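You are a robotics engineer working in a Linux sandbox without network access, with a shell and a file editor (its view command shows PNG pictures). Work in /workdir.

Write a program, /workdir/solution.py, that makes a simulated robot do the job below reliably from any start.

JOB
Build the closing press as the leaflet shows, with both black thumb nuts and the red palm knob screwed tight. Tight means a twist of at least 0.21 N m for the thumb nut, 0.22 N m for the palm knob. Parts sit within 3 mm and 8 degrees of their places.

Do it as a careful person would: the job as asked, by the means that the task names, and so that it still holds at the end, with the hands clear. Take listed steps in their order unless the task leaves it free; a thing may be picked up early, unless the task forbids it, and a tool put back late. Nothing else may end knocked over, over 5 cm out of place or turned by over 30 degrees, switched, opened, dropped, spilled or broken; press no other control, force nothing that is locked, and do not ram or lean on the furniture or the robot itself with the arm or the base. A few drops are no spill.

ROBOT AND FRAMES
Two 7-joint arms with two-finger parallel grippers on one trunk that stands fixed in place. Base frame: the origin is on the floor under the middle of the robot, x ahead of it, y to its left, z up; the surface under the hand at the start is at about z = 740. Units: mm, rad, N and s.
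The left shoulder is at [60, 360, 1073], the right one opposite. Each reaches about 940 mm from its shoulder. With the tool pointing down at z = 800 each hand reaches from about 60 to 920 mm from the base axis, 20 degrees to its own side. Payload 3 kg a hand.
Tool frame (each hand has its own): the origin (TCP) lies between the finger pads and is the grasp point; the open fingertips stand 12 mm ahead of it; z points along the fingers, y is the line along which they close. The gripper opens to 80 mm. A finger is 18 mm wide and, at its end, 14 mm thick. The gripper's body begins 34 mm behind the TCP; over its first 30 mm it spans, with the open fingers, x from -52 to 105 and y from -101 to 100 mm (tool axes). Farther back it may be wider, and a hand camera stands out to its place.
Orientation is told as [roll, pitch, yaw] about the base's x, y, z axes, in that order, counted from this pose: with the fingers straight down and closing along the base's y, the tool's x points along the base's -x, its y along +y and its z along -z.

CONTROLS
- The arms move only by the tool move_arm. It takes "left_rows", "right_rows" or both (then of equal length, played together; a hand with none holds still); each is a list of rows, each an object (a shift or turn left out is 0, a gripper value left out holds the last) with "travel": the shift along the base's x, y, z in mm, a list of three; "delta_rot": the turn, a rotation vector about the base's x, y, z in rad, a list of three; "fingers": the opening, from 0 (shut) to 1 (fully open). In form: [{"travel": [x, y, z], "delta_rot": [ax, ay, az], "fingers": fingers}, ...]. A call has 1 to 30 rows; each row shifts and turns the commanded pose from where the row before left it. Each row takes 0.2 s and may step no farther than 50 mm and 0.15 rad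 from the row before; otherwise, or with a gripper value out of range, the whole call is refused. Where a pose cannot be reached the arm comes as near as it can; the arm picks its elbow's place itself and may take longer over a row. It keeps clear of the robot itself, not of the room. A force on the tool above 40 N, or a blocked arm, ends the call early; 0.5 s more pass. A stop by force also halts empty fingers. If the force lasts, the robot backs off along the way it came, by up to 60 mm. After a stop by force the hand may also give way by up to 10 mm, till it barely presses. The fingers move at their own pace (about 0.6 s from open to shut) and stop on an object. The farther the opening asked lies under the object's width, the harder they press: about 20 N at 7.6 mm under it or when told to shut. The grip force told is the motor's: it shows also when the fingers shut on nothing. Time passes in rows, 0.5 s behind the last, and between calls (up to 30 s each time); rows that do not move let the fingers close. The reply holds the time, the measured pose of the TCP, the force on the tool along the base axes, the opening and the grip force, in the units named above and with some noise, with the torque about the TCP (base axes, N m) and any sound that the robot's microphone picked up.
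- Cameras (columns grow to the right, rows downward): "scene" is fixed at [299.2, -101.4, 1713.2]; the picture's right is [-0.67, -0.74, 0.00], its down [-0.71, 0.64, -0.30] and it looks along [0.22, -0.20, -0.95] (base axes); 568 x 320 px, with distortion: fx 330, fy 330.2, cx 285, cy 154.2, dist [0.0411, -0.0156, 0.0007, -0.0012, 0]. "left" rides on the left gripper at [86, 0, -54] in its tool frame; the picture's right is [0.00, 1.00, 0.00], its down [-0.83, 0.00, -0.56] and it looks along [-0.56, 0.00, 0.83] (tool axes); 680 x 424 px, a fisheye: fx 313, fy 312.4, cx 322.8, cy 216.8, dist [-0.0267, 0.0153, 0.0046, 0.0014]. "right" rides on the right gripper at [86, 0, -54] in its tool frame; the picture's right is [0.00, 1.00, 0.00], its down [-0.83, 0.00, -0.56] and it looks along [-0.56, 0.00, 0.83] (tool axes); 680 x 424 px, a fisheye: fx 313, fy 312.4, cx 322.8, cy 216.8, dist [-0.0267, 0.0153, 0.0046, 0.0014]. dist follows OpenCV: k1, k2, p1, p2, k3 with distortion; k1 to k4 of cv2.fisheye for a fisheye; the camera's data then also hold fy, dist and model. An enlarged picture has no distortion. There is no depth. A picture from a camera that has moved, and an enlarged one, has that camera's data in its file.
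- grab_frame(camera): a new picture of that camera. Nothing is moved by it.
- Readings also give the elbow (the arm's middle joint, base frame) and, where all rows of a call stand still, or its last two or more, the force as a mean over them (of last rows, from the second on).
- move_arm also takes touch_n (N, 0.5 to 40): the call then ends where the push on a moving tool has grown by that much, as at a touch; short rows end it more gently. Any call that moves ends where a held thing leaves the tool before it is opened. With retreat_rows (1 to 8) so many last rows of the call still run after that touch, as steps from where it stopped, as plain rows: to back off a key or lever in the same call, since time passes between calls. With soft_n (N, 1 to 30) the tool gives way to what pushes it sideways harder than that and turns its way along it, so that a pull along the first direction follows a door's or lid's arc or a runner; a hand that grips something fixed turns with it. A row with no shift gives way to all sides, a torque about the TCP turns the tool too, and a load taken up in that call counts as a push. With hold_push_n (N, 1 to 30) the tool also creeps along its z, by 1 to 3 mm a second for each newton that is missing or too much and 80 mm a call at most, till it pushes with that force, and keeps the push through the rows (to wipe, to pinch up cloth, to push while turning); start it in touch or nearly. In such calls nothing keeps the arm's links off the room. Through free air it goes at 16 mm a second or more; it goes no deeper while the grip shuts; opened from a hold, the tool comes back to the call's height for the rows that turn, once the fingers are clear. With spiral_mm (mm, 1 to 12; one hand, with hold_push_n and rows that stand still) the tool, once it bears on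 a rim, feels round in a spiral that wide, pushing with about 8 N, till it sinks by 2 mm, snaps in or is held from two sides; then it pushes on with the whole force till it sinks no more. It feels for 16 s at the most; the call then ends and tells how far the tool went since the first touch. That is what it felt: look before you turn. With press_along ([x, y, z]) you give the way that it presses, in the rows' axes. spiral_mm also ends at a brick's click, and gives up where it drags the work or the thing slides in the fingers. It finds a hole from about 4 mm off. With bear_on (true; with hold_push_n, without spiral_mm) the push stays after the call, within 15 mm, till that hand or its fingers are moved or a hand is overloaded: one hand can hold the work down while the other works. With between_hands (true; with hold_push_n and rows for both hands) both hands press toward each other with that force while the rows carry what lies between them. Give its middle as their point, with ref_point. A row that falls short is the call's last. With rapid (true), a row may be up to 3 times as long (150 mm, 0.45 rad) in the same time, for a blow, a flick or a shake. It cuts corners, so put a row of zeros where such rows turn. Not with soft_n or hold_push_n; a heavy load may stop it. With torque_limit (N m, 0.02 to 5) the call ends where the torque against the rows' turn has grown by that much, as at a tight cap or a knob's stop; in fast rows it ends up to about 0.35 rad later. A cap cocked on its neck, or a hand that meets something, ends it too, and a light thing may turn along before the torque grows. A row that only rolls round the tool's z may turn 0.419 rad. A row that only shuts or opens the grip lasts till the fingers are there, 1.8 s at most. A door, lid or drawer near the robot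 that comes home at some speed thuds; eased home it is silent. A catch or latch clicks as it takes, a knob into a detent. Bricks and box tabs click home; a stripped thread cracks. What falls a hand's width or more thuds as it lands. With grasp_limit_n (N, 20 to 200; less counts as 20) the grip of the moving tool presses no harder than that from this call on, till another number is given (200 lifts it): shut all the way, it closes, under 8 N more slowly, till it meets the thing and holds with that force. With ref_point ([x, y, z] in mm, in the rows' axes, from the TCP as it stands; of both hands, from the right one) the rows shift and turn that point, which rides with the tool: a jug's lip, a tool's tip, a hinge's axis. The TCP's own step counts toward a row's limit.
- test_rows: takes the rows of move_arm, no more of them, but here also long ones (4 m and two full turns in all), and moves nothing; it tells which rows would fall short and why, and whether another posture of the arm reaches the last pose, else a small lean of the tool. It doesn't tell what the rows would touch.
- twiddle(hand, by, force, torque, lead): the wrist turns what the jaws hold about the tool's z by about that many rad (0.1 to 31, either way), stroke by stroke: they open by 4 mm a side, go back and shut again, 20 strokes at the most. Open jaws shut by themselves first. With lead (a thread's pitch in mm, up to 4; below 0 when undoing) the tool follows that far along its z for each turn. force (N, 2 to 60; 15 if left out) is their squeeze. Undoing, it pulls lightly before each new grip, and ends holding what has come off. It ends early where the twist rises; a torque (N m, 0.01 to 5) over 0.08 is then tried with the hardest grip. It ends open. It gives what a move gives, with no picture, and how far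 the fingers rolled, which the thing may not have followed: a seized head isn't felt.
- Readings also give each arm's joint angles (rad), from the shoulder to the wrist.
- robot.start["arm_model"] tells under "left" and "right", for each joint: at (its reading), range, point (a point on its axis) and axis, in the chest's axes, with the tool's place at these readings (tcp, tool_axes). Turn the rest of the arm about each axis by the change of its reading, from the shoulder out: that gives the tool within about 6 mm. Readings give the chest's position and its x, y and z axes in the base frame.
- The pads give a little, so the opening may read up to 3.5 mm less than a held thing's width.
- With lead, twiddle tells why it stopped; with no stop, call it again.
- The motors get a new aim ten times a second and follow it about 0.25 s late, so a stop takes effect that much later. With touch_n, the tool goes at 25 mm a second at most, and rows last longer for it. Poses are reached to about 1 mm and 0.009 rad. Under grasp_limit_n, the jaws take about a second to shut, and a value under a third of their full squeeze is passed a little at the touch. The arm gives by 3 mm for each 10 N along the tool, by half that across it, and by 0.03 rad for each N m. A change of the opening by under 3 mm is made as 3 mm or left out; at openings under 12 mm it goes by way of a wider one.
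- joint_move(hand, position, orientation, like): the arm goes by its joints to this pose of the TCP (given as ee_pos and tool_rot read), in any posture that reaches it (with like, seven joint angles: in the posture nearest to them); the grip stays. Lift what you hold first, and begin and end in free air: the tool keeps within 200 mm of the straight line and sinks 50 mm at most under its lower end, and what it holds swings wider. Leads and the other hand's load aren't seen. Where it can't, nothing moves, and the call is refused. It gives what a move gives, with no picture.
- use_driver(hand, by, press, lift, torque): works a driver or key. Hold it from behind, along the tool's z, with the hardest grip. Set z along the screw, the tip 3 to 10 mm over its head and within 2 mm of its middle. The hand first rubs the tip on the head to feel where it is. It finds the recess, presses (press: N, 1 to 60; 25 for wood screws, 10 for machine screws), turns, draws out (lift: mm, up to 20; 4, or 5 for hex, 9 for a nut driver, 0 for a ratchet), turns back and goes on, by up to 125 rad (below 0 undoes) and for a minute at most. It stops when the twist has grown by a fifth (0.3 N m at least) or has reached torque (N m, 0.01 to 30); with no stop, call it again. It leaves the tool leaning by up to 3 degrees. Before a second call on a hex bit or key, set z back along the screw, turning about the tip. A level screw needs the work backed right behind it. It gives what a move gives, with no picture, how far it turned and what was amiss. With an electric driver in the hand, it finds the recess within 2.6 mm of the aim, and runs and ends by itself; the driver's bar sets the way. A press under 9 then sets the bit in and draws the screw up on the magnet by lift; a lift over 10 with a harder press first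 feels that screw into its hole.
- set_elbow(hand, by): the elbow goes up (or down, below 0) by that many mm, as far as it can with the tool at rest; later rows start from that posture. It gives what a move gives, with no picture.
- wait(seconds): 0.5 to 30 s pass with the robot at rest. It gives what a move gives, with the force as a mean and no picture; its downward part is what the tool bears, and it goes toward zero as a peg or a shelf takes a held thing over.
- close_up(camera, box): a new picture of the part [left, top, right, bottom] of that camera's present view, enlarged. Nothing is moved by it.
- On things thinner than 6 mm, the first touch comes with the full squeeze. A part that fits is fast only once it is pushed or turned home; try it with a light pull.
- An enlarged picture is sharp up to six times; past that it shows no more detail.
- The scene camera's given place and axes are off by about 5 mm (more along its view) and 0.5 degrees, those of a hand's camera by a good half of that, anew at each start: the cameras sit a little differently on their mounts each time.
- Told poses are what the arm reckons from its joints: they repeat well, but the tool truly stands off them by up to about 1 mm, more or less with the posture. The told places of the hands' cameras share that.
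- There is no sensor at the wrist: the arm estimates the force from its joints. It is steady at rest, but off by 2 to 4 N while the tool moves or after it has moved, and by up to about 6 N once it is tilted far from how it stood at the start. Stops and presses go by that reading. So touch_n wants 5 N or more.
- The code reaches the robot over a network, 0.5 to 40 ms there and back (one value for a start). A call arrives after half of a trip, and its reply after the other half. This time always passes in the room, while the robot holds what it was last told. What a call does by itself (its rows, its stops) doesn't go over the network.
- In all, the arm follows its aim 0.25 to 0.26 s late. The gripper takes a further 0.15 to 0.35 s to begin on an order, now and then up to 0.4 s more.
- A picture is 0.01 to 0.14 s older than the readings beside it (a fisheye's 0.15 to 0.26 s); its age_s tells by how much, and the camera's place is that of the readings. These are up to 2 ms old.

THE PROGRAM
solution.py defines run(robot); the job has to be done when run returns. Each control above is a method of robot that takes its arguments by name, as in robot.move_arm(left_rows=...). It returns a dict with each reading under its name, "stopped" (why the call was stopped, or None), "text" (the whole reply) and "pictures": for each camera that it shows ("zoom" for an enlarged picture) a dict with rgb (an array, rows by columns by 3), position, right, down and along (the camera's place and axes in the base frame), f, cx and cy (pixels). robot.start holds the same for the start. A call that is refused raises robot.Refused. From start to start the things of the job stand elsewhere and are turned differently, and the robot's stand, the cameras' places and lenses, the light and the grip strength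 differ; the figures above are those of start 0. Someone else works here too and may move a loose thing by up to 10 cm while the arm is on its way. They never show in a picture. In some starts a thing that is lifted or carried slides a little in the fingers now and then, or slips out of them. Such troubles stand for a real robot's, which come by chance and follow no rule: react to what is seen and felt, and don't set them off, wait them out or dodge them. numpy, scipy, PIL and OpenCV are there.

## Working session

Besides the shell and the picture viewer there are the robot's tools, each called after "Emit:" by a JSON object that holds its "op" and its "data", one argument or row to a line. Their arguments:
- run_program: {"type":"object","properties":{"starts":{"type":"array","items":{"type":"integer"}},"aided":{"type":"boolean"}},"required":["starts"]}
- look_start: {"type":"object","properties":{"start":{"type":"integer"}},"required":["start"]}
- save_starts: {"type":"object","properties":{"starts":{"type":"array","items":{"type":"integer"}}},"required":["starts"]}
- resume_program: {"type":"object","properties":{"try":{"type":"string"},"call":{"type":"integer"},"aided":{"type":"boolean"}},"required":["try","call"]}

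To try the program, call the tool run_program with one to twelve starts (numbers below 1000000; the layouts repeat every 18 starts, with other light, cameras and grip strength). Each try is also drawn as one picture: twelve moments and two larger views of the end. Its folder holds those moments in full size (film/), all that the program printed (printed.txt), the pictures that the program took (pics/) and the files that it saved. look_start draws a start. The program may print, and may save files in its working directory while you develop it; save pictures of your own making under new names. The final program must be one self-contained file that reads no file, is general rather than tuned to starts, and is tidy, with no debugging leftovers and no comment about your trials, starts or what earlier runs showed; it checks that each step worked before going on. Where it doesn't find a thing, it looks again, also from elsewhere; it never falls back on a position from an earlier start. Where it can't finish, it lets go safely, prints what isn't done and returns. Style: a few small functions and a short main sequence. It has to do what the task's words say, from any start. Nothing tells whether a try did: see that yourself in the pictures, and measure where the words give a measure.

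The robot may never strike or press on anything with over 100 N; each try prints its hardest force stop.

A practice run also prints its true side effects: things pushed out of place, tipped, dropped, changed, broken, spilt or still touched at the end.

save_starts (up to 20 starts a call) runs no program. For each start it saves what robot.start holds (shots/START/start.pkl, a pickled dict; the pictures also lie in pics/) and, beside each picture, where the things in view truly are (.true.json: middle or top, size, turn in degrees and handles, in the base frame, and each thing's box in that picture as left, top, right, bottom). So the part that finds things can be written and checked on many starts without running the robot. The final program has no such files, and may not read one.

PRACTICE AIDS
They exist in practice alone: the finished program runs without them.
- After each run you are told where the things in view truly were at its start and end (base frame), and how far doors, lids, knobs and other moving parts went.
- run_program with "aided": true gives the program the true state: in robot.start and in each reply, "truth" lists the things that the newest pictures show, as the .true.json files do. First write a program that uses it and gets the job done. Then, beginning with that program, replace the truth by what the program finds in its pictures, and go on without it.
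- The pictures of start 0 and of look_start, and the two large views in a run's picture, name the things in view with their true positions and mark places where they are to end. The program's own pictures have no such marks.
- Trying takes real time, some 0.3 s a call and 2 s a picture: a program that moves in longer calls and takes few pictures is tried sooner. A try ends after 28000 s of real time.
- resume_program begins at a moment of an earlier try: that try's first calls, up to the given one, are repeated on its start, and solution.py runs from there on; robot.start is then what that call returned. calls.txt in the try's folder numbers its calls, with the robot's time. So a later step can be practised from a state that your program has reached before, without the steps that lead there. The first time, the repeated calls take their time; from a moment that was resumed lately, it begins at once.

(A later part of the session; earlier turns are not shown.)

```bash
cd /workdir && ls && cat dev.py && cat data.py && cat v1.py
```

```text
cand.pkl
data.py
dev.py
gv.py
gv2.py
gv3.py
lay.py
mounts.pkl
pics
runs
shots
solution.py
start0
v0.py
v1.py
v1r.py
v2.py
v3.py
import numpy as np, cv2, pickle
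from scipy.spatial.transform import Rotation as Rot
R0=np.diag([-1.,1,-1])
CAM_P=np.array([86.,0,-54]); CAM_R=np.array([[0,1,0],[-0.827,0,-0.562],[-0.562,0,0.827]]).T
def rotz(a): return Rot.from_rotvec([0,0,a]).as_matrix()
def roty(a): return Rot.from_rotvec([0,a,0]).as_matrix()
def ori(yaw,tilt=0): return rotz(yaw)@roty(tilt)@R0
class H:
    def __init__(s,robot,side):
        s.r=robot; s.side=side; s.take(robot.start); s.pics=[]
    def take(s,d):
        s.d=d; s.p=np.array(d[s.side+'_ee_pos']); s.R=Rot.from_euler('xyz',d[s.side+'_tool_rot']).as_matrix()@R0
        s.F=np.array(d[s.side+'_ft_force']); s.T=np.array(d[s.side+'_torque']); s.open=d[s.side+'_opening']; s.grip=d[s.side+'_grip_force']; s.q=d[s.side+'_joint angles']
        return d
    def rows(s,rows,**k): return s.take(s.r.move_arm(**{s.side+'_rows':rows},**k))
    def go(s,p=None,R=None,step=40,astep=0.14,fingers=None,**k):
        p=s.p if p is None else np.array(p,float); R=s.R if R is None else R
        dp=p-s.p; dr=Rot.from_matrix(R@s.R.T).as_rotvec()
        n=int(max(1,np.ceil(np.linalg.norm(dp)/step),np.ceil(np.linalg.norm(dr)/astep)))
        row={'travel':(dp/n).tolist(),'delta_rot':(dr/n).tolist()}
        if fingers is not None: row['fingers']=fingers/80
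        while n>0:
            d=s.rows([row]*min(n,30),**k); n-=30
            if d['stopped']: break
        return d
    def fing(s,mm,**k): return s.rows([{'fingers':mm/80}],**k)
    def st(s,tag=''):
        print(tag,s.side,'t',s.d['time_s'],'p',s.p,'rpy',s.d[s.side+'_tool_rot'],'F',s.F,'T',s.T,'open',s.open,'grip',s.grip,'stop',s.d['stopped'])
    def frame(s,name):
        p=s.r.grab_frame(camera=s.side)['pictures'][s.side]; return s.keep(name,p)
    def keep(s,name,p,**extra):
        p=dict(p); p.update(tcp=s.p.copy(),R=s.R.copy(),name=name,**extra); pickle.dump(p,open(name+'.pkl','wb')); return p
    def zoom(s,name,P,half,**extra):
        c=s.p+s.R@CAM_P; v=(s.R@CAM_R).T@(np.array(P)-c); th=np.arctan2(np.hypot(v[0],v[1]),v[2]); 
        td=th*(1-0.0267*th**2+0.0153*th**4); u=np.array([322.8,216.8])+313*td*v[:2]/max(np.hypot(v[0],v[1]),1e-9)
        h=313*half/np.linalg.norm(v)
        r=s.r.close_up(camera=s.side,box=[float(u[0]-h),float(u[1]-h),float(u[0]+h),float(u[1]+h)])
        return s.keep(name,r['pictures']['zoom'],**extra)
    def aim(s,P,dist,R,**k):
        s.go(np.array(P)-dist*(R@CAM_R[:,2])-R@CAM_P,R,**k)
import pickle,json,glob,numpy as np,cv2
np.set_printoptions(precision=2,suppress=True,linewidth=170)
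S11=[2,7,9,12,13,16,21,22,23,32,33,26]
def truth(s):
    T={}
    for c in ('scene','left','right'):
        for t in json.load(open(f'/workdir/shots/{s%18}/pics/000_{c}.true.json'))['things']: T[(t['name'],tuple(t['centre']))]=t
    return [t for k,t in sorted(T.items())]
def pk(s,n,run='011'): return pickle.load(open(f'/workdir/runs/{run}_start{s}/{n}.pkl','rb'))
def gam(im,g=0.7): return (255*(np.clip(im,0,255)/255.)**g).astype(np.uint8)
from data import *
import sys,time
from scipy import ndimage
from scipy.spatial.transform import Rotation
from scipy.optimize import least_squares
TABLE=740.
def ring(r,x=0.,z=0.):
    a=np.linspace(0,2*np.pi,max(24,int(6.3*r)),endpoint=False)
    return np.c_[x+r*np.cos(a),r*np.sin(a),z+0*a,np.cos(a),np.sin(a)]
def oblong(l,w,x=0.,z=0.,corner=1.):
    a,b=np.arange(-l/2+corner,l/2-corner+.01),np.arange(-w/2+corner,w/2-corner+.01)
    return np.vstack([np.c_[x+a,s*w/2+0*a,z+0*a,0*a,s+0*a] for s in(-1,1)]+[np.c_[x+s*l/2+0*b,b,z+0*b,s+0*b,0*b] for s in(-1,1)])
SH={ # height, outline, count, yaw step
'base':(20,np.vstack([oblong(210,90),ring(4.9,-45),ring(4.9,45)]),1),
'block':(16,np.vstack([oblong(116,36),ring(5,-45),ring(5,45),oblong(27.8,20.8,-18),oblong(27.8,20.8,18)]),1),
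'plate':(12,np.vstack([oblong(196,40,corner=7),ring(7,-80),ring(7,80),ring(4.9,-18),ring(4.9,18)]),1),
'bar':(10,np.vstack([oblong(62,24,corner=5),ring(4.9)]),1),
'nest':(27,np.vstack([oblong(26,19),oblong(20,13)]),2),
'pin':(38,ring(7),2),'punch':(44,ring(7),2),
'collar':(28,np.vstack([ring(10.8),ring(7)]),2),'spring':(34,np.vstack([ring(10.8),ring(7.3)]),2),
'nut':(16,np.vstack([ring(14.5),ring(4.3)]),2),'knob':(26,ring(22),1)}
ROUND=('pin','punch','collar','spring','nut','knob')
class View:
    def __init__(s,p,mount=np.zeros(6)):
        s.p=p; s.C0=np.array([p['right'],p['down'],p['along']]).T; s.setm(mount)
        rgb=p['rgb'].astype(np.float32)
        h,w=rgb.shape[:2]; yy,xx=np.mgrid[:h,:w]
        if 'dist' in p: m=(np.hypot(xx-p['cx'],yy-p['cy'])<335)&(yy<385)&~((yy>292)&(abs(xx-p['cx'])>95))
        else: m=np.ones((h,w),bool)
        l=np.log(cv2.GaussianBlur(rgb,(0,0),0.7)+0.15*np.median(rgb)+2)
        s.img=np.dstack([l.mean(2),1.5*(l[...,0]-l[...,1]),1.5*(l[...,1]-l[...,2]),m]).astype(np.float32)
    def setm(s,m): s.pos=s.p['position']+s.C0@m[:3]; s.C=s.C0@Rotation.from_rotvec(m[3:]).as_matrix()
    def project(s,P):
        v=(P-s.pos)@s.C; p=s.p
        if 'dist' not in p: return np.array([p['cx'],p['cy']])+p['f']*v[...,:2]/np.maximum(v[...,2:],1)
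        r=np.hypot(v[...,0],v[...,1])+1e-9; th=np.arctan2(r,v[...,2]); k=p['dist']; t2=th*th
        d=th*(1+t2*(k[0]+t2*(k[1]+t2*(k[2]+t2*k[3]))))/r
        return np.stack([p['cx']+p['f']*d*v[...,0],p['cy']+p['fy']*d*v[...,1]],-1)
    def plan(s,o,n,res,z):
        k=8; X,Y=np.meshgrid(*[o[i]+res*((np.arange(-1,n[i]//k+2)+.5)*k-.5) for i in (0,1)],indexing='ij')
        u=cv2.resize(s.project(np.stack([X,Y,0*X+z],-1)).astype(np.float32),None,fx=k,fy=k)[k:k+n[0],k:k+n[1]]
        im=cv2.remap(s.img,u,None,cv2.INTER_LINEAR)
        w=cv2.erode((im[...,3]>.99).astype(np.float32),np.ones((3,3)))
        ray=np.array([o[0]+res*n[0]/2,o[1]+res*n[1]/2,z])
        d2=((o[0]+res*np.arange(n[0])-s.pos[0])**2)[:,None]+((o[1]+res*np.arange(n[1])-s.pos[1])**2)[None]
        w*=(1/(1+d2/(s.pos[2]-z)**2)).astype(np.float32)
        return im[...,:3],w
def focus(V,o,n,res,z,eps=0.04):
    E=0;W=0;M=0
    for v in V:
        im,w=v.plan(o,n,res,z)
        gx,gy=cv2.Sobel(im,-1,0,1,scale=1/8),cv2.Sobel(im,-1,1,0,scale=1/8)
        g=(gx+1j*gy).astype(np.complex64)
        E=E+w*(g*g).sum(2)/((gx*gx+gy*gy).sum(2)+eps**2); W=W+w; M=M+w[...,None]*im
    return E/(W+0.3),M/(W[...,None]+1e-6),W
def turn(O,a):
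    c,s=np.cos(a),np.sin(a); R=np.array([[c,s],[-s,c]]); return np.c_[O[:,:2]@R,O[:,2],O[:,3:]@R]
def match(E,O,res,yaws):
    best=np.full(E.shape,-1,np.float32); arg=np.zeros(E.shape,np.float32)
    h=int(np.hypot(O[:,0],O[:,1]).max()/res)+2; Er,Ei=np.ascontiguousarray(E.real),np.ascontiguousarray(E.imag)
    for a in yaws:
        Q=turn(O,a); T=np.zeros((2*h+1,2*h+1),np.complex64); ij=np.round(Q[:,:2]/res).astype(int)+h
        np.add.at(T,(ij[:,0],ij[:,1]),(Q[:,3]+1j*Q[:,4])**2/len(Q))
        sc=cv2.filter2D(Er,-1,T.real.copy(),borderType=0)+cv2.filter2D(Ei,-1,T.imag.copy(),borderType=0)
        arg[sc>best]=a; best=np.maximum(best,sc)
    return best,arg
def candidates(V,o,size,kind,K=6):
    z,O,cnt=SH[kind]; res=2 if kind in('base','block','plate') else 1
    n=(int(size[0]/res),int(size[1]/res)); E,M,W=focus(V,o,n,res,TABLE+z,0.03*res**.5)
    rad=np.hypot(O[:,0],O[:,1]).max()
    yaws=[0] if kind in ROUND else np.arange(0,np.pi,1.8*res/rad)
    sc,arg=match(E,O,res,yaws)
    wood=np.median(M[W>0.5],0); out=[]
    for k in range(K):
        i,j=np.unravel_index(sc.argmax(),sc.shape); s=sc[i,j]; r=int(12/res)
        sc[max(i-r,0):i+r+1,max(j-r,0):j+r+1]=-1
        Q=turn(O,arg[i,j]); Q=Q[np.hypot(Q[:,0],Q[:,1])>0.6*rad] if kind in ROUND and len(O)>50 and kind in('nut',) else Q
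        Q=Q[:len(SH[kind][1])] ; n0={'nest':len(oblong(26,19)),'collar':len(ring(10.8)),'spring':len(ring(10.8))}.get(kind,len(Q))
        Q=Q[:n0]; ins={'nest':1.5,'collar':1.9,'spring':1.7}.get(kind,3.5)
        pt=np.round((Q[:,:2]-ins*Q[:,3:])/res+[i,j]).astype(int); pt=np.clip(pt,0,np.array(n)-1)
        out.append((s,o[0]+res*i,o[1]+res*j,np.degrees(arg[i,j]),np.median(M[pt[:,0],pt[:,1]],0)-wood,W[i,j]))
    return out
if __name__=='__main__':
  res={}
  for s in S11:
    T=truth(s); B=[t for t in T if t['name']=='press base'][0]['centre']
    V=[View(pk(s,'s%02d'%i)) for i in range(12)]; t0=time.time()
    for kind in SH:
        C=candidates(V,(B[0]-300,B[1]-400),(600,840),kind)
        for c in C:
            d=[(np.hypot(c[1]-t['centre'][0],c[2]-t['centre'][1]),t['name'].split()[-1]) for t in T]; d=min(d)
            res.setdefault(kind,[]).append((s,d[1] if d[0]<10 else '-',d[0],*c))
    print(s,time.time()-t0,flush=True)
  pickle.dump(res,open('cand.pkl','wb'))
```

```bash
cd /workdir && cat v2.py && cat v3.py && cat solution.py && cat lay.py && python3 lay.py
```

```text
from v1 import *
def placed(O,pose):
    Q=turn(O,pose[3]); Q[:,:3]+=pose[:3]; return Q
def edges(v,Q,reach):
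    P=Q[:,:3]; u=v.project(P); t=v.project(P+0.1*np.c_[-Q[:,4],Q[:,3],0*Q[:,3]])-u
    n=np.c_[t[:,1],-t[:,0]]/np.linalg.norm(t,axis=1)[:,None]
    sc=v.p['f']/np.linalg.norm(P-v.pos,axis=1).mean()
    h=int(reach*sc)+3; s=np.arange(-h,h+1.); tt=np.c_[-n[:,1],n[:,0]]
    prof=np.mean([cv2.remap(v.img,(u[:,None]+s[:,None]*n[:,None]+k*0.33*sc*tt[:,None]).astype(np.float32),None,cv2.INTER_LINEAR) for k in(-1,0,1)],0)
    g=np.linalg.norm(ndimage.gaussian_filter1d(prof[...,:3],1.0,axis=1,order=1),axis=2)
    peak=np.zeros_like(g); peak[:,1:-1]=(g[:,1:-1]>=g[:,:-2])&(g[:,1:-1]>g[:,2:])
    k=(peak*g/(g+0.05)*np.exp(-0.5*(s/(reach*sc))**2)).argmax(1).clip(1,2*h-1); i=np.arange(len(P))
    a,b,c=g[i,k-1],g[i,k],g[i,k+1]; off=s[k]+np.clip(0.5*(a-c)/np.minimum(a-2*b+c,-1e-9),-1,1)
    w=(b/(b+0.02))*(prof[...,3].min(1)>.99)
    return u+off[:,None]*n,n/sc,w
def refine(V,O,pose,reaches,mount=None):
    x=np.r_[pose,[] if mount is None else mount]; prior=np.array([30,30,5,1,3,3,3,.005,.005,.005])[:len(x)]; x0=x.copy()
    for reach in reaches:
        Ed=[edges(v,placed(O,x),reach) for v in V]
        def resid(x):
            P=placed(O,x)[:,:3]
            if mount is not None:
                for v in V: v.setm(x[4:])
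            return np.concatenate([w*((v.project(P)-q)*n).sum(1) for v,(q,n,w) in zip(V,Ed)]+[0.3*(x-x0)/prior])
        r=least_squares(resid,x,loss='cauchy',f_scale=0.2*reach,x_scale=prior,max_nfev=15); x=r.x; e=resid(x)[:-len(x)]
    w=np.concatenate([w for q,n,w in Ed]); 
    return x,np.mean((abs(e)<0.3*w)&(w>0.3)),np.median(abs(e/(w+1e-9))[w>.3])
if __name__=='__main__':
  M={}
  for s in S11:
    B=[t for t in truth(s) if t['name']=='press base'][0]; t0=time.time()
    V=[View(pk(s,'cal%d'%i)) for i in range(6)]; O=SH['base'][1]
    x,q,m=refine(V,O,np.array([B['centre'][0]+3,B['centre'][1]-3,760,np.radians(B['yaw']+1)]),(8,4,2,1,1),np.zeros(6))
    per=[refine([v],O,x[:4],(1,1))[0]-x[:4] for v in V]
    print(s,x[:2]-B['centre'][:2],x[2].round(2),(np.degrees(x[3])-B['yaw']).round(2),'mount',x[4:7],x[7:]*1000,'q %.2f med %.3f'%(q,m),'per-view sd',np.std(per,0)[:3],'%.1fs'%(time.time()-t0))
    M[s]=x[4:]
  pickle.dump(M,open('mounts.pkl','wb'))
from v2 import *
M={}
for s in S11:
    B=[t for t in truth(s) if t['name']=='press base'][0]; t0=time.time()
    V=[View(pk(s,'cal%d'%i)) for i in range(6)]; O=SH['base'][1]
    S=[View(pk(s,'s%02d'%i)) for i in range(12)]
    S=[v for v in S if np.hypot(*(v.pos-B['centre'])[:2])<300]
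    x,q,m=refine(V+S,O,np.array([B['centre'][0]+3,B['centre'][1]-3,760,np.radians(B['yaw']+1)]),(8,4,2,1,1),np.zeros(6))
    per=np.array([refine([v],O,x[:4],(1,1))[0]-x[:4] for v in V+S])
    print(s,len(S),x[:2]-B['centre'][:2],x[2].round(2),(np.degrees(x[3])-B['yaw']).round(2),'mount',x[4:7],x[7:]*1000,'q %.2f med %.3f'%(q,m),'per-view sd',np.std(per,0)[:3],np.degrees(per[:,3].std()).round(2))
    if s in (16,13): print((per*[1,1,1,57.3]).T)
    M[s]=x[4:]
pickle.dump(M,open('mounts.pkl','wb'))
import sys,os,time; sys.path.insert(0,'/workdir'); sys.dont_write_bytecode=True
from dev import *
def run(robot):
    sys.stdout=open('log.txt','w',buffering=1)
    L=H(robot,'left'); R=H(robot,'right')
    B=[t for t in robot.start['truth'] if t['name']=='press base'][0]['centre']
    L.go([450,300,1120],step=45); R.take(L.d)
    c=[R.p.copy(),0.,0.]
    def go(p,yaw,tilt):
        p=np.array(p,float); n=int(max(2,np.ceil(np.linalg.norm(p-c[0])/40),np.ceil(np.hypot(yaw-c[1],tilt-c[2])/0.14)))
        rows=[]
        for i in range(n):
            a,b=i/n,(i+1)/n
            rows.append({'travel':((p-c[0])/n).tolist(),'delta_rot':Rot.from_matrix(ori(c[1]+b*(yaw-c[1]),c[2]+b*(tilt-c[2]))@ori(c[1]+a*(yaw-c[1]),c[2]+a*(tilt-c[2])).T).as_rotvec().tolist()})
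        rows.append({})
        while rows: d=R.rows(rows[:30]); rows=rows[30:]
        c[:]=p,yaw,tilt
        print(np.round(R.p-p,1),R.q,[v for k,v in d.items() if 'reach' in k])
    go([400,-330,1100],0,0.15); R.frame('over')
    P=np.array([B[0],B[1],760.])
    for i,(yaw,tilt,dist) in enumerate([(0,0.35,330),(0,0,250),(-1.5,0,250),(1.5,0,250),(2.9,0,250),(1.2,0.3,300)]):
        Q=ori(yaw,tilt); p=P-dist*(Q@CAM_R[:,2])-Q@CAM_P
        if i==3: go(c[0],0,0)
        go(p,yaw,tilt); R.zoom('cal%d'%i,P,115)
    k=0
    for i,dx in enumerate((80,-80,-240)):
        for dy in (300,100,-100,-300)[::1 if i%2==0 else -1]:
            cam=np.array([B[0]+dx,B[1]+dy,1050.]); cam[0]=max(cam[0],250); Q=ori(0,0.35)
            go(cam-Q@CAM_P,0,0.35); R.frame('s%02d'%k); k+=1
import json,pickle,cv2,numpy as np
ims=[];sc=[]
for s in range(18):
    T={}
    for c in ('scene','left','right'):
        for t in json.load(open(f'shots/{s}/pics/000_{c}.true.json'))['things']:
            T[(t['name'],tuple(t['centre']))]=t
    d=pickle.load(open(f'shots/{s}/start.pkl','rb'))
    print(s,'L',d['left_ee_pos'],'R',d['right_ee_pos'],d['right_tool_rot'],d['chest position'], 'cam',d['pictures']['scene']['position'],d['pictures']['scene']['f'],d['pictures']['right']['f'])
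    print('   ','; '.join(f"{k[0].split()[-1]} {int(k[1][0])},{int(k[1][1])},{int(t['foot_top_z'][0])}"+(f" y{int(t['yaw'])}" if k[0] in('press base','die block','ram plate') else '')+(f" tilt{t['tilt']}" if t['tilt'] else '') for k,t in sorted(T.items())))
    ims.append(d['pictures']['right']['rgb'][:,:,::-1]); sc.append(d['pictures']['scene']['rgb'][:,:,::-1])
cv2.imwrite('pics/all_right_a.png',np.vstack([np.hstack(ims[3*i:3*i+3]) for i in range(3)]))
cv2.imwrite('pics/all_right_b.png',np.vstack([np.hstack(ims[9+3*i:9+3*i+3]) for i in range(3)]))
cv2.imwrite('pics/all_scene.png',np.vstack([np.hstack(sc[3*i:3*i+3]) for i in range(6)]))
0 L [596.3, -11.4, 1044.9] R [384.2, -505.0, 1049.1] [0.0, 0.0, 0.0] [-0.1, 0.1, 1073.2] cam [ 299.2 -101.4 1713.2] 330.0 313.0
    block 428,-335,740 y-89; bar 453,-503,740; pin 363,-259,740; pin 377,-468,740; nest 376,-212,740; nest 607,-119,740; base 545,-340,740 y-90; punch 432,-240,740; punch 644,-128,740; plate 675,-393,740 y68; spring 368,-535,740; spring 673,-556,740; collar 448,-55,740; collar 703,-220,740; nut 552,-491,740; nut 592,-573,740
1 L [516.5, -29.9, 1019.2] R [397.1, -417.1, 1009.8] [0.0, 0.0, 0.0] [-0.1, -0.3, 1073.0] cam [  23.6 -432.9 2036.7] 439.3 313.0
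    block 375,-435,740 y4; bar 408,-575,740; pin 400,-326,740; pin 413,-106,740; nest 358,-342,740; nest 479,-168,740; base 495,-390,740 y-90; punch 331,-101,740; punch 396,-290,740; plate 639,-410,740 y-92; spring 507,-641,740; spring 724,-578,740; collar 504,-556,740; collar 616,-214,740; nut 328,-295,740; nut 576,-543,740
2 L [409.6, -32.9, 1066.2] R [423.8, -521.2, 996.6] [0.0, 0.0, 0.0] [-0.0, 0.1, 1072.9] cam [ 161.4 -203.7 1762.4] 305.3 313.0
    block 264,-266,740 y-93; bar 351,-547,740; pin 277,-168,740; pin 403,-83,740; nest 252,-21,740; nest 390,-153,740; base 418,-299,740 y-100; punch 389,-24,740; punch 512,-51,740; plate 547,-278,740 y-88; spring 248,-393,740; spring 298,-393,740; collar 448,-104,740; collar 512,-133,740; nut 502,-480,740; nut 544,-413,740
3 L [408.5, -35.5, 1083.3] R [402.5, -417.4, 1014.7] [0.0, 0.002, 0.002] [-0.1, 0.0, 1073.0] cam [ -69.4  227.6 1332.7] 406.5 313.0
    block 358,-242,740 y-92; bar 419,-517,740; pin 468,-116,740; pin 535,-3,740; nest 315,-60,740; nest 604,-95,740; base 526,-303,740 y-93; punch 408,-228,740; punch 413,-311,740; plate 642,-337,740 y-93; spring 299,-313,740; spring 481,-471,740; collar 534,-129,740; collar 636,-202,740; nut 345,-470,740; nut 387,-382,740
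4 L [641.9, -33.9, 984.2] R [376.6, -556.8, 1032.4] [0.0, -0.002, -0.002] [0.1, 0.0, 1072.9] cam [ 283.6 -132.1 1689.8] 335.8 313.0
    block 353,-302,740 y-92; bar 480,-452,740; pin 328,-134,740; pin 538,-136,740; nest 302,-53,740; nest 665,-295,740; base 495,-290,740 y-90; punch 370,-178,740; punch 394,-397,740; plate 621,-296,740 y-89; spring 418,-522,740; spring 490,-529,740; collar 571,-285,740; collar 618,-126,740; nut 384,-462,740; nut 631,-539,740
5 L [409.4, -31.1, 1091.6] R [424.8, -452.4, 994.6] [0.0, 0.0, 0.0] [-0.1, 0.1, 1072.9] cam [ 419.6  343.5 1505.2] 416.5 313.0
    block 414,-108,740 y-91; bar 499,-266,740; pin 512,-323,740; pin 710,-174,740; nest 589,-128,740; nest 729,-129,740; base 604,-320,740 y-98; punch 424,-212,740; punch 465,-330,740; plate 724,-340,740 y-103; spring 472,-510,740; spring 745,-506,740; collar 487,-414,740; collar 676,-132,740; nut 561,-514,740; nut 811,-566,740
6 L [538.5, 3.3, 1044.6] R [377.3, -424.5, 1065.5] [0.0, 0.0, 0.0] [-0.0, -0.0, 1073.0] cam [ 259.6  -22.3 1707.6] 439.3 313.0
    block 367,-232,740 y40; bar 360,-383,740; pin 486,-154,740; pin 546,-42,740; nest 500,-66,740; nest 558,-106,740; base 495,-290,740 y-90; punch 325,-151,740; punch 574,-163,740; plate 620,-344,740 y-86; spring 471,-530,740; spring 517,-549,740; collar 641,-152,740; collar 670,-54,740; nut 515,-434,740; nut 528,-497,740
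7 L [589.8, -29.1, 984.6] R [486.7, -449.4, 1059.3] [0.0, 0.0, 0.0] [-0.2, 0.0, 1072.9] cam [ 545.1  -37.9 1662.7] 381.6 313.0
    block 547,-249,740 y146; bar 731,-514,740; pin 535,-458,740; pin 710,-121,740; nest 788,-166,740; nest 839,-184,740; base 695,-332,740 y-90; punch 595,-458,740; punch 704,-152,740; plate 811,-368,740 y105; spring 605,-323,740; spring 627,-600,740; collar 506,-116,740; collar 745,-60,740; nut 591,-533,740; nut 778,-227,740
8 L [617.6, -35.1, 1063.6] R [362.6, -410.9, 1025.1] [-0.002, 0.002, 0.001] [-0.0, -0.2, 1073.1] cam [ 211.  -435.5 2058.9] 439.3 313.0
    block 506,-274,740 y-113; bar 544,-497,740; pin 516,-53,740; pin 733,-58,740; nest 680,-205,740; nest 705,-153,740; base 643,-343,740 y-83; punch 470,-94,740; punch 629,-93,740; plate 744,-361,740 y-92; spring 746,-612,740; spring 799,-566,740; collar 465,-179,740; collar 780,-213,740; nut 498,-582,740; nut 750,-509,740
9 L [406.3, -60.4, 1079.6] R [367.3, -534.8, 1019.0] [0.0, 0.0, 0.0] [0.1, 0.0, 1072.8] cam [ 322.4 -378.2 1774.8] 406.4 313.0
    block 421,-412,740 y106; bar 487,-611,740; pin 532,-275,740; pin 533,-184,740; nest 494,-682,740; nest 709,-247,740; base 539,-426,740 y-94; punch 404,-313,740; punch 598,-603,740; plate 680,-506,740 y-85; spring 366,-627,740; spring 507,-749,740; collar 597,-271,740; collar 614,-168,740; nut 403,-695,740; nut 601,-694,740
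10 L [481.1, -59.4, 1039.4] R [381.1, -539.6, 1001.3] [0.0, 0.0, 0.0] [0.1, -0.1, 1073.1] cam [  68.8 -150.8 1717.9] 439.3 313.0
    block 315,-284,740 y30; bar 347,-621,740; pin 337,-381,740; pin 600,-226,740; nest 265,-192,740; nest 296,-494,740; base 471,-328,740 y-87; punch 285,-455,740; punch 428,-128,740; plate 570,-390,740 y-87; spring 382,-402,740; spring 483,-159,740; collar 537,-117,740; collar 587,-61,740; nut 441,-488,740; nut 522,-613,740
11 L [485.6, -20.7, 1086.7] R [410.6, -510.4, 1074.8] [0.0, 0.0, 0.002] [-0.0, -0.0, 1072.8] cam [ 178.9 -151.3 1702.6] 430.3 313.0
    block 402,-283,740 y83; bar 427,-484,740; pin 346,-441,740; pin 651,-77,740; nest 461,-66,740; nest 593,-171,740; base 524,-319,740 y82; punch 367,-197,740; punch 610,-249,740; plate 686,-310,740 y-99; spring 415,-610,740; spring 646,-536,740; collar 550,-496,740; collar 666,-154,740; nut 668,-600,740; nut 691,-447,740
12 L [560.8, -104.0, 1034.8] R [422.8, -428.2, 1014.4] [-0.002, 0.0, 0.002] [0.1, 0.0, 1073.0] cam [ 397.7 -679.  1756.3] 392.2 313.0
    block 406,-185,740 y87; bar 484,-500,740; pin 658,-218,740; pin 716,-165,740; nest 674,-170,740; nest 774,-190,740; base 595,-390,740 y-90; punch 505,-380,740; punch 592,-241,740; plate 723,-516,740 y-120; spring 614,-586,740; spring 833,-665,740; collar 657,-109,740; collar 739,-281,740; nut 673,-348,740; nut 750,-366,740
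13 L [520.2, -75.1, 995.0] R [347.0, -445.9, 1049.6] [0.0, -0.002, 0.0] [-0.1, -0.2, 1073.1] cam [ 361.8 -558.2 1741.5] 413.9 313.0
    block 547,-346,740 y-111; bar 561,-505,740; pin 557,-433,740; pin 659,-276,740; nest 672,-199,740; nest 723,-244,740; base 683,-418,740 y-90; punch 460,-296,740; punch 683,-242,740; plate 780,-372,740 y-90; spring 433,-490,740; spring 733,-634,740; collar 468,-239,740; collar 571,-104,740; nut 491,-584,740; nut 817,-631,740
14 L [482.1, -52.2, 1005.3] R [350.4, -423.0, 1093.7] [0.002, 0.0, -0.002] [-0.1, -0.0, 1073.1] cam [ 306.3 -270.2 1830.7] 289.1 313.0
    block 381,-369,740 y-89; bar 496,-554,740; pin 521,-490,740; pin 536,-140,740; nest 388,-267,740; nest 430,-416,740; base 544,-341,740 y-88; punch 430,-233,740; punch 594,-127,740; plate 656,-208,740 y-81; spring 425,-532,740; spring 702,-446,740; collar 369,-23,740; collar 582,-514,740; nut 654,-357,740; nut 751,-602,740
15 L [405.0, -61.4, 1077.7] R [366.2, -565.5, 1087.2] [0.0, 0.0, 0.0] [-0.1, 0.1, 1073.0] cam [ 428.5 -659.9 1675.1] 355.0 313.0
    block 463,-338,740 y-3; bar 514,-494,740; pin 578,-196,740; pin 646,-167,740; nest 461,-227,740; nest 548,-73,740; base 595,-340,740 y-90; punch 417,-236,740; punch 511,-279,740; plate 696,-371,740 y-78; spring 503,-618,740; spring 796,-342,740; collar 636,-127,740; collar 691,-108,740; nut 586,-511,740; nut 731,-563,740
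16 L [482.0, -54.4, 1041.9] R [366.5, -563.1, 1033.5] [0.0, 0.0, 0.0] [-0.1, 0.0, 1073.1] cam [  89.8 -226.6 1721.1] 379.9 313.0
    block 347,-256,740 y-73; bar 411,-381,740; pin 589,-133,740; pin 636,-33,740; nest 319,-106,740; nest 523,-154,740; base 515,-310,740 y-92; punch 432,-173,740; punch 579,-94,740; plate 615,-291,740 y-88; spring 415,-275,740; spring 433,-453,740; collar 364,-2,740; collar 421,-230,740; nut 428,-558,740; nut 609,-472,740
17 L [615.8, -34.5, 1036.6] R [415.6, -554.2, 1084.2] [0.0, 0.0, -0.002] [-0.2, -0.2, 1073.1] cam [ 184.  -238.9 1677.4] 395.3 313.0
    block 375,-360,740 y81; bar 649,-433,740; pin 316,-178,740; pin 518,-64,740; nest 319,-112,740; nest 641,-78,740; base 496,-312,740 y-88; punch 313,-24,740; punch 543,-125,740; plate 623,-287,740 y-90; spring 333,-520,740; spring 430,-456,740; collar 470,-165,740; collar 668,-131,740; nut 507,-558,740; nut 556,-478,740
```

View /workdir/start0/pics/000_right.png

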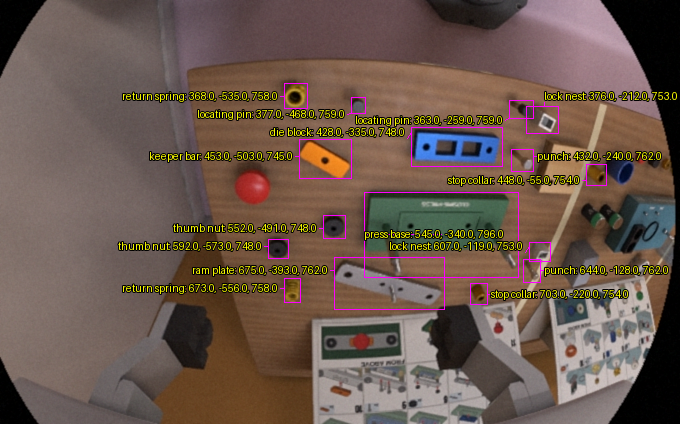

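```bash
cd /workdir && ls runs runs/006_start0 runs/011_start2 pics; cat shots/0/pics/000_right.true.json | head -60; cat runs/011_start2/calls.txt | head -30
```

```text
pics:
all_right_a.png
all_right_b.png
all_scene.png
grip.png
leaf_row0.png
leaf_row1.png
leaf_row2.png
t.png

runs:
002_start1
003_start1
004_start1
005_start6
006_start0
007_start0
007_start16
007_start18
007_start3
008_start18
009_start18
010_start18
011_start12
011_start13
011_start16
011_start2
011_start21
011_start22
011_start23
011_start26
011_start32
011_start33
011_start7
011_start9

runs/006_start0:
calls.txt
film
film.png
held_bar.pkl
held_collar.pkl
held_nest.pkl
held_nut.pkl
held_pin.pkl
held_punch.pkl
held_spring.pkl
heldz_bar.pkl
heldz_collar.pkl
heldz_nest.pkl
heldz_nut.pkl
heldz_pin.pkl
heldz_punch.pkl
heldz_spring.pkl
pics
printed.txt
side_bar.pkl
side_collar.pkl
side_knob.pkl
side_nest.pkl
side_nut.pkl
side_pin.pkl
side_post.pkl
side_posttop.pkl
side_punch.pkl
side_rim.pkl
side_spring.pkl
solution.py
top_bar.pkl
top_base.pkl
top_block.pkl
top_knob.pkl
top_nest.pkl
top_plate.pkl

runs/011_start2:
cal0.pkl
cal1.pkl
cal2.pkl
cal3.pkl
cal4.pkl
cal5.pkl
calls.txt
film
film.png
log.txt
over.pkl
pics
printed.txt
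s00.pkl
s01.pkl
s02.pkl
s03.pkl
s04.pkl
s05.pkl
s06.pkl
s07.pkl
s08.pkl
s09.pkl
s10.pkl
s11.pkl
solution.py
{"time_s": 0.0, "things": [{"name": "press base", "centre": [545.0, -340.0, 796.0], "size": [210.0, 90.0, 112.0], "yaw": -90.0, "tilt": 0, "foot_top_z": [740.0, 852.0], "box": [364, 192, 518, 277]}, {"name": "die block", "centre": [428.0, -335.0, 748.0], "size": [116.0, 36.0, 16.0], "yaw": -89.0, "tilt": 0, "foot_top_z": [740.0, 756.0], "box": [411, 127, 502, 166]}, {"name": "ram plate", "centre": [675.0, -393.0, 762.0], "size": [196.0, 40.0, 44.0], "yaw": 68.0, "tilt": 0, "foot_top_z": [740.0, 784.0], "box": [334, 257, 444, 309]}, {"name": "keeper bar", "centre": [453.0, -503.0, 745.0], "size": [62.0, 24.0, 10.0], "yaw": 58.0, "tilt": 0, "foot_top_z": [740.0, 750.0], "box": [299, 139, 351, 178]}, {"name": "lock nest", "centre": [607.0, -119.0, 753.0], "size": [26.0, 19.0, 27.0], "yaw": -95.0, "tilt": 0, "foot_top_z": [740.0, 767.0], "box": [529, 242, 550, 261]}, {"name": "locating pin", "centre": [363.0, -259.0, 759.0], "size": [14.0, 14.0, 38.0], "yaw": 102.0, "tilt": 0, "foot_top_z": [740.0, 778.0], "box": [509, 100, 533, 118]}, {"name": "punch", "centre": [432.0, -240.0, 762.0], "size": [14.0, 14.0, 44.0], "yaw": -140.0, "tilt": 0, "foot_top_z": [740.0, 784.0], "box": [511, 149, 533, 171]}, {"name": "stop collar", "centre": [448.0, -55.0, 754.0], "size": [22.0, 21.0, 28.0], "yaw": -39.0, "tilt": 0, "foot_top_z": [740.0, 768.0], "box": [586, 164, 606, 185]}, {"name": "return spring", "centre": [673.0, -556.0, 758.0], "size": [22.0, 21.0, 36.0], "yaw": 37.0, "tilt": 0, "foot_top_z": [740.0, 776.0], "box": [284, 278, 300, 302]}, {"name": "lock nest", "centre": [376.0, -212.0, 753.0], "size": [26.0, 19.0, 27.0], "yaw": 76.0, "tilt": 0, "foot_top_z": [740.0, 767.0],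 "box": [526, 106, 558, 133]}, {"name": "locating pin", "centre": [377.0, -468.0, 759.0], "size": [14.0, 14.0, 38.0], "yaw": -27.0, "tilt": 0, "foot_top_z": [740.0, 778.0], "box": [351, 97, 365, 113]}, {"name": "punch", "centre": [644.0, -128.0, 762.0], "size": [14.0, 14.0, 44.0], "yaw": 6.0, "tilt": 0, "foot_top_z": [740.0, 784.0], "box": [523, 259, 540, 282]}, {"name": "stop collar", "centre": [703.0, -220.0, 754.0], "size": [22.0, 21.0, 28.0], "yaw": -42.0, "tilt": 0, "foot_top_z": [740.0, 768.0], "box": [470, 283, 487, 304]}, {"name": "return spring", "centre": [368.0, -535.0, 758.0], "size": [22.0, 21.0, 36.0], "yaw": 134.0, "tilt": 0, "foot_top_z": [740.0, 776.0], "box": [284, 83, 307, 108]}, {"name": "thumb nut", "centre": [552.0, -491.0, 748.0], "size": [30.0, 30.0, 16.0], "yaw": -154.0, "tilt": 0, "foot_top_z": [740.0, 756.0], "box": [323, 215, 345, 238]}, {"name": "thumb nut", "centre": [592.0, -573.0, 748.0], "size": [30.0, 30.0, 16.0], "yaw": 82.0, "tilt": 0, "foot_top_z": [740.0, 756.0], "box": [268, 239, 288, 258]}]}1 2.9 s move_arm
2 4.8 s move_arm
3 4.8 s grab_frame
4 6.1 s move_arm
5 6.1 s close_up
6 7.5 s move_arm
7 7.5 s close_up
8 10.4 s move_arm
9 10.4 s close_up
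10 13.3 s move_arm
11 16.2 s move_arm
12 16.2 s close_up
13 18.9 s move_arm
14 18.9 s close_up
15 22.2 s move_arm
16 22.2 s close_up
17 24.8 s move_arm
18 24.8 s grab_frame
19 26.6 s move_arm
20 26.6 s grab_frame
21 28.5 s move_arm
22 28.5 s grab_frame
23 30.4 s move_arm
24 30.4 s grab_frame
25 32.1 s move_arm
26 32.1 s grab_frame
27 33.8 s move_arm
28 33.8 s grab_frame
29 35.5 s move_arm
30 35.5 s grab_frame
```

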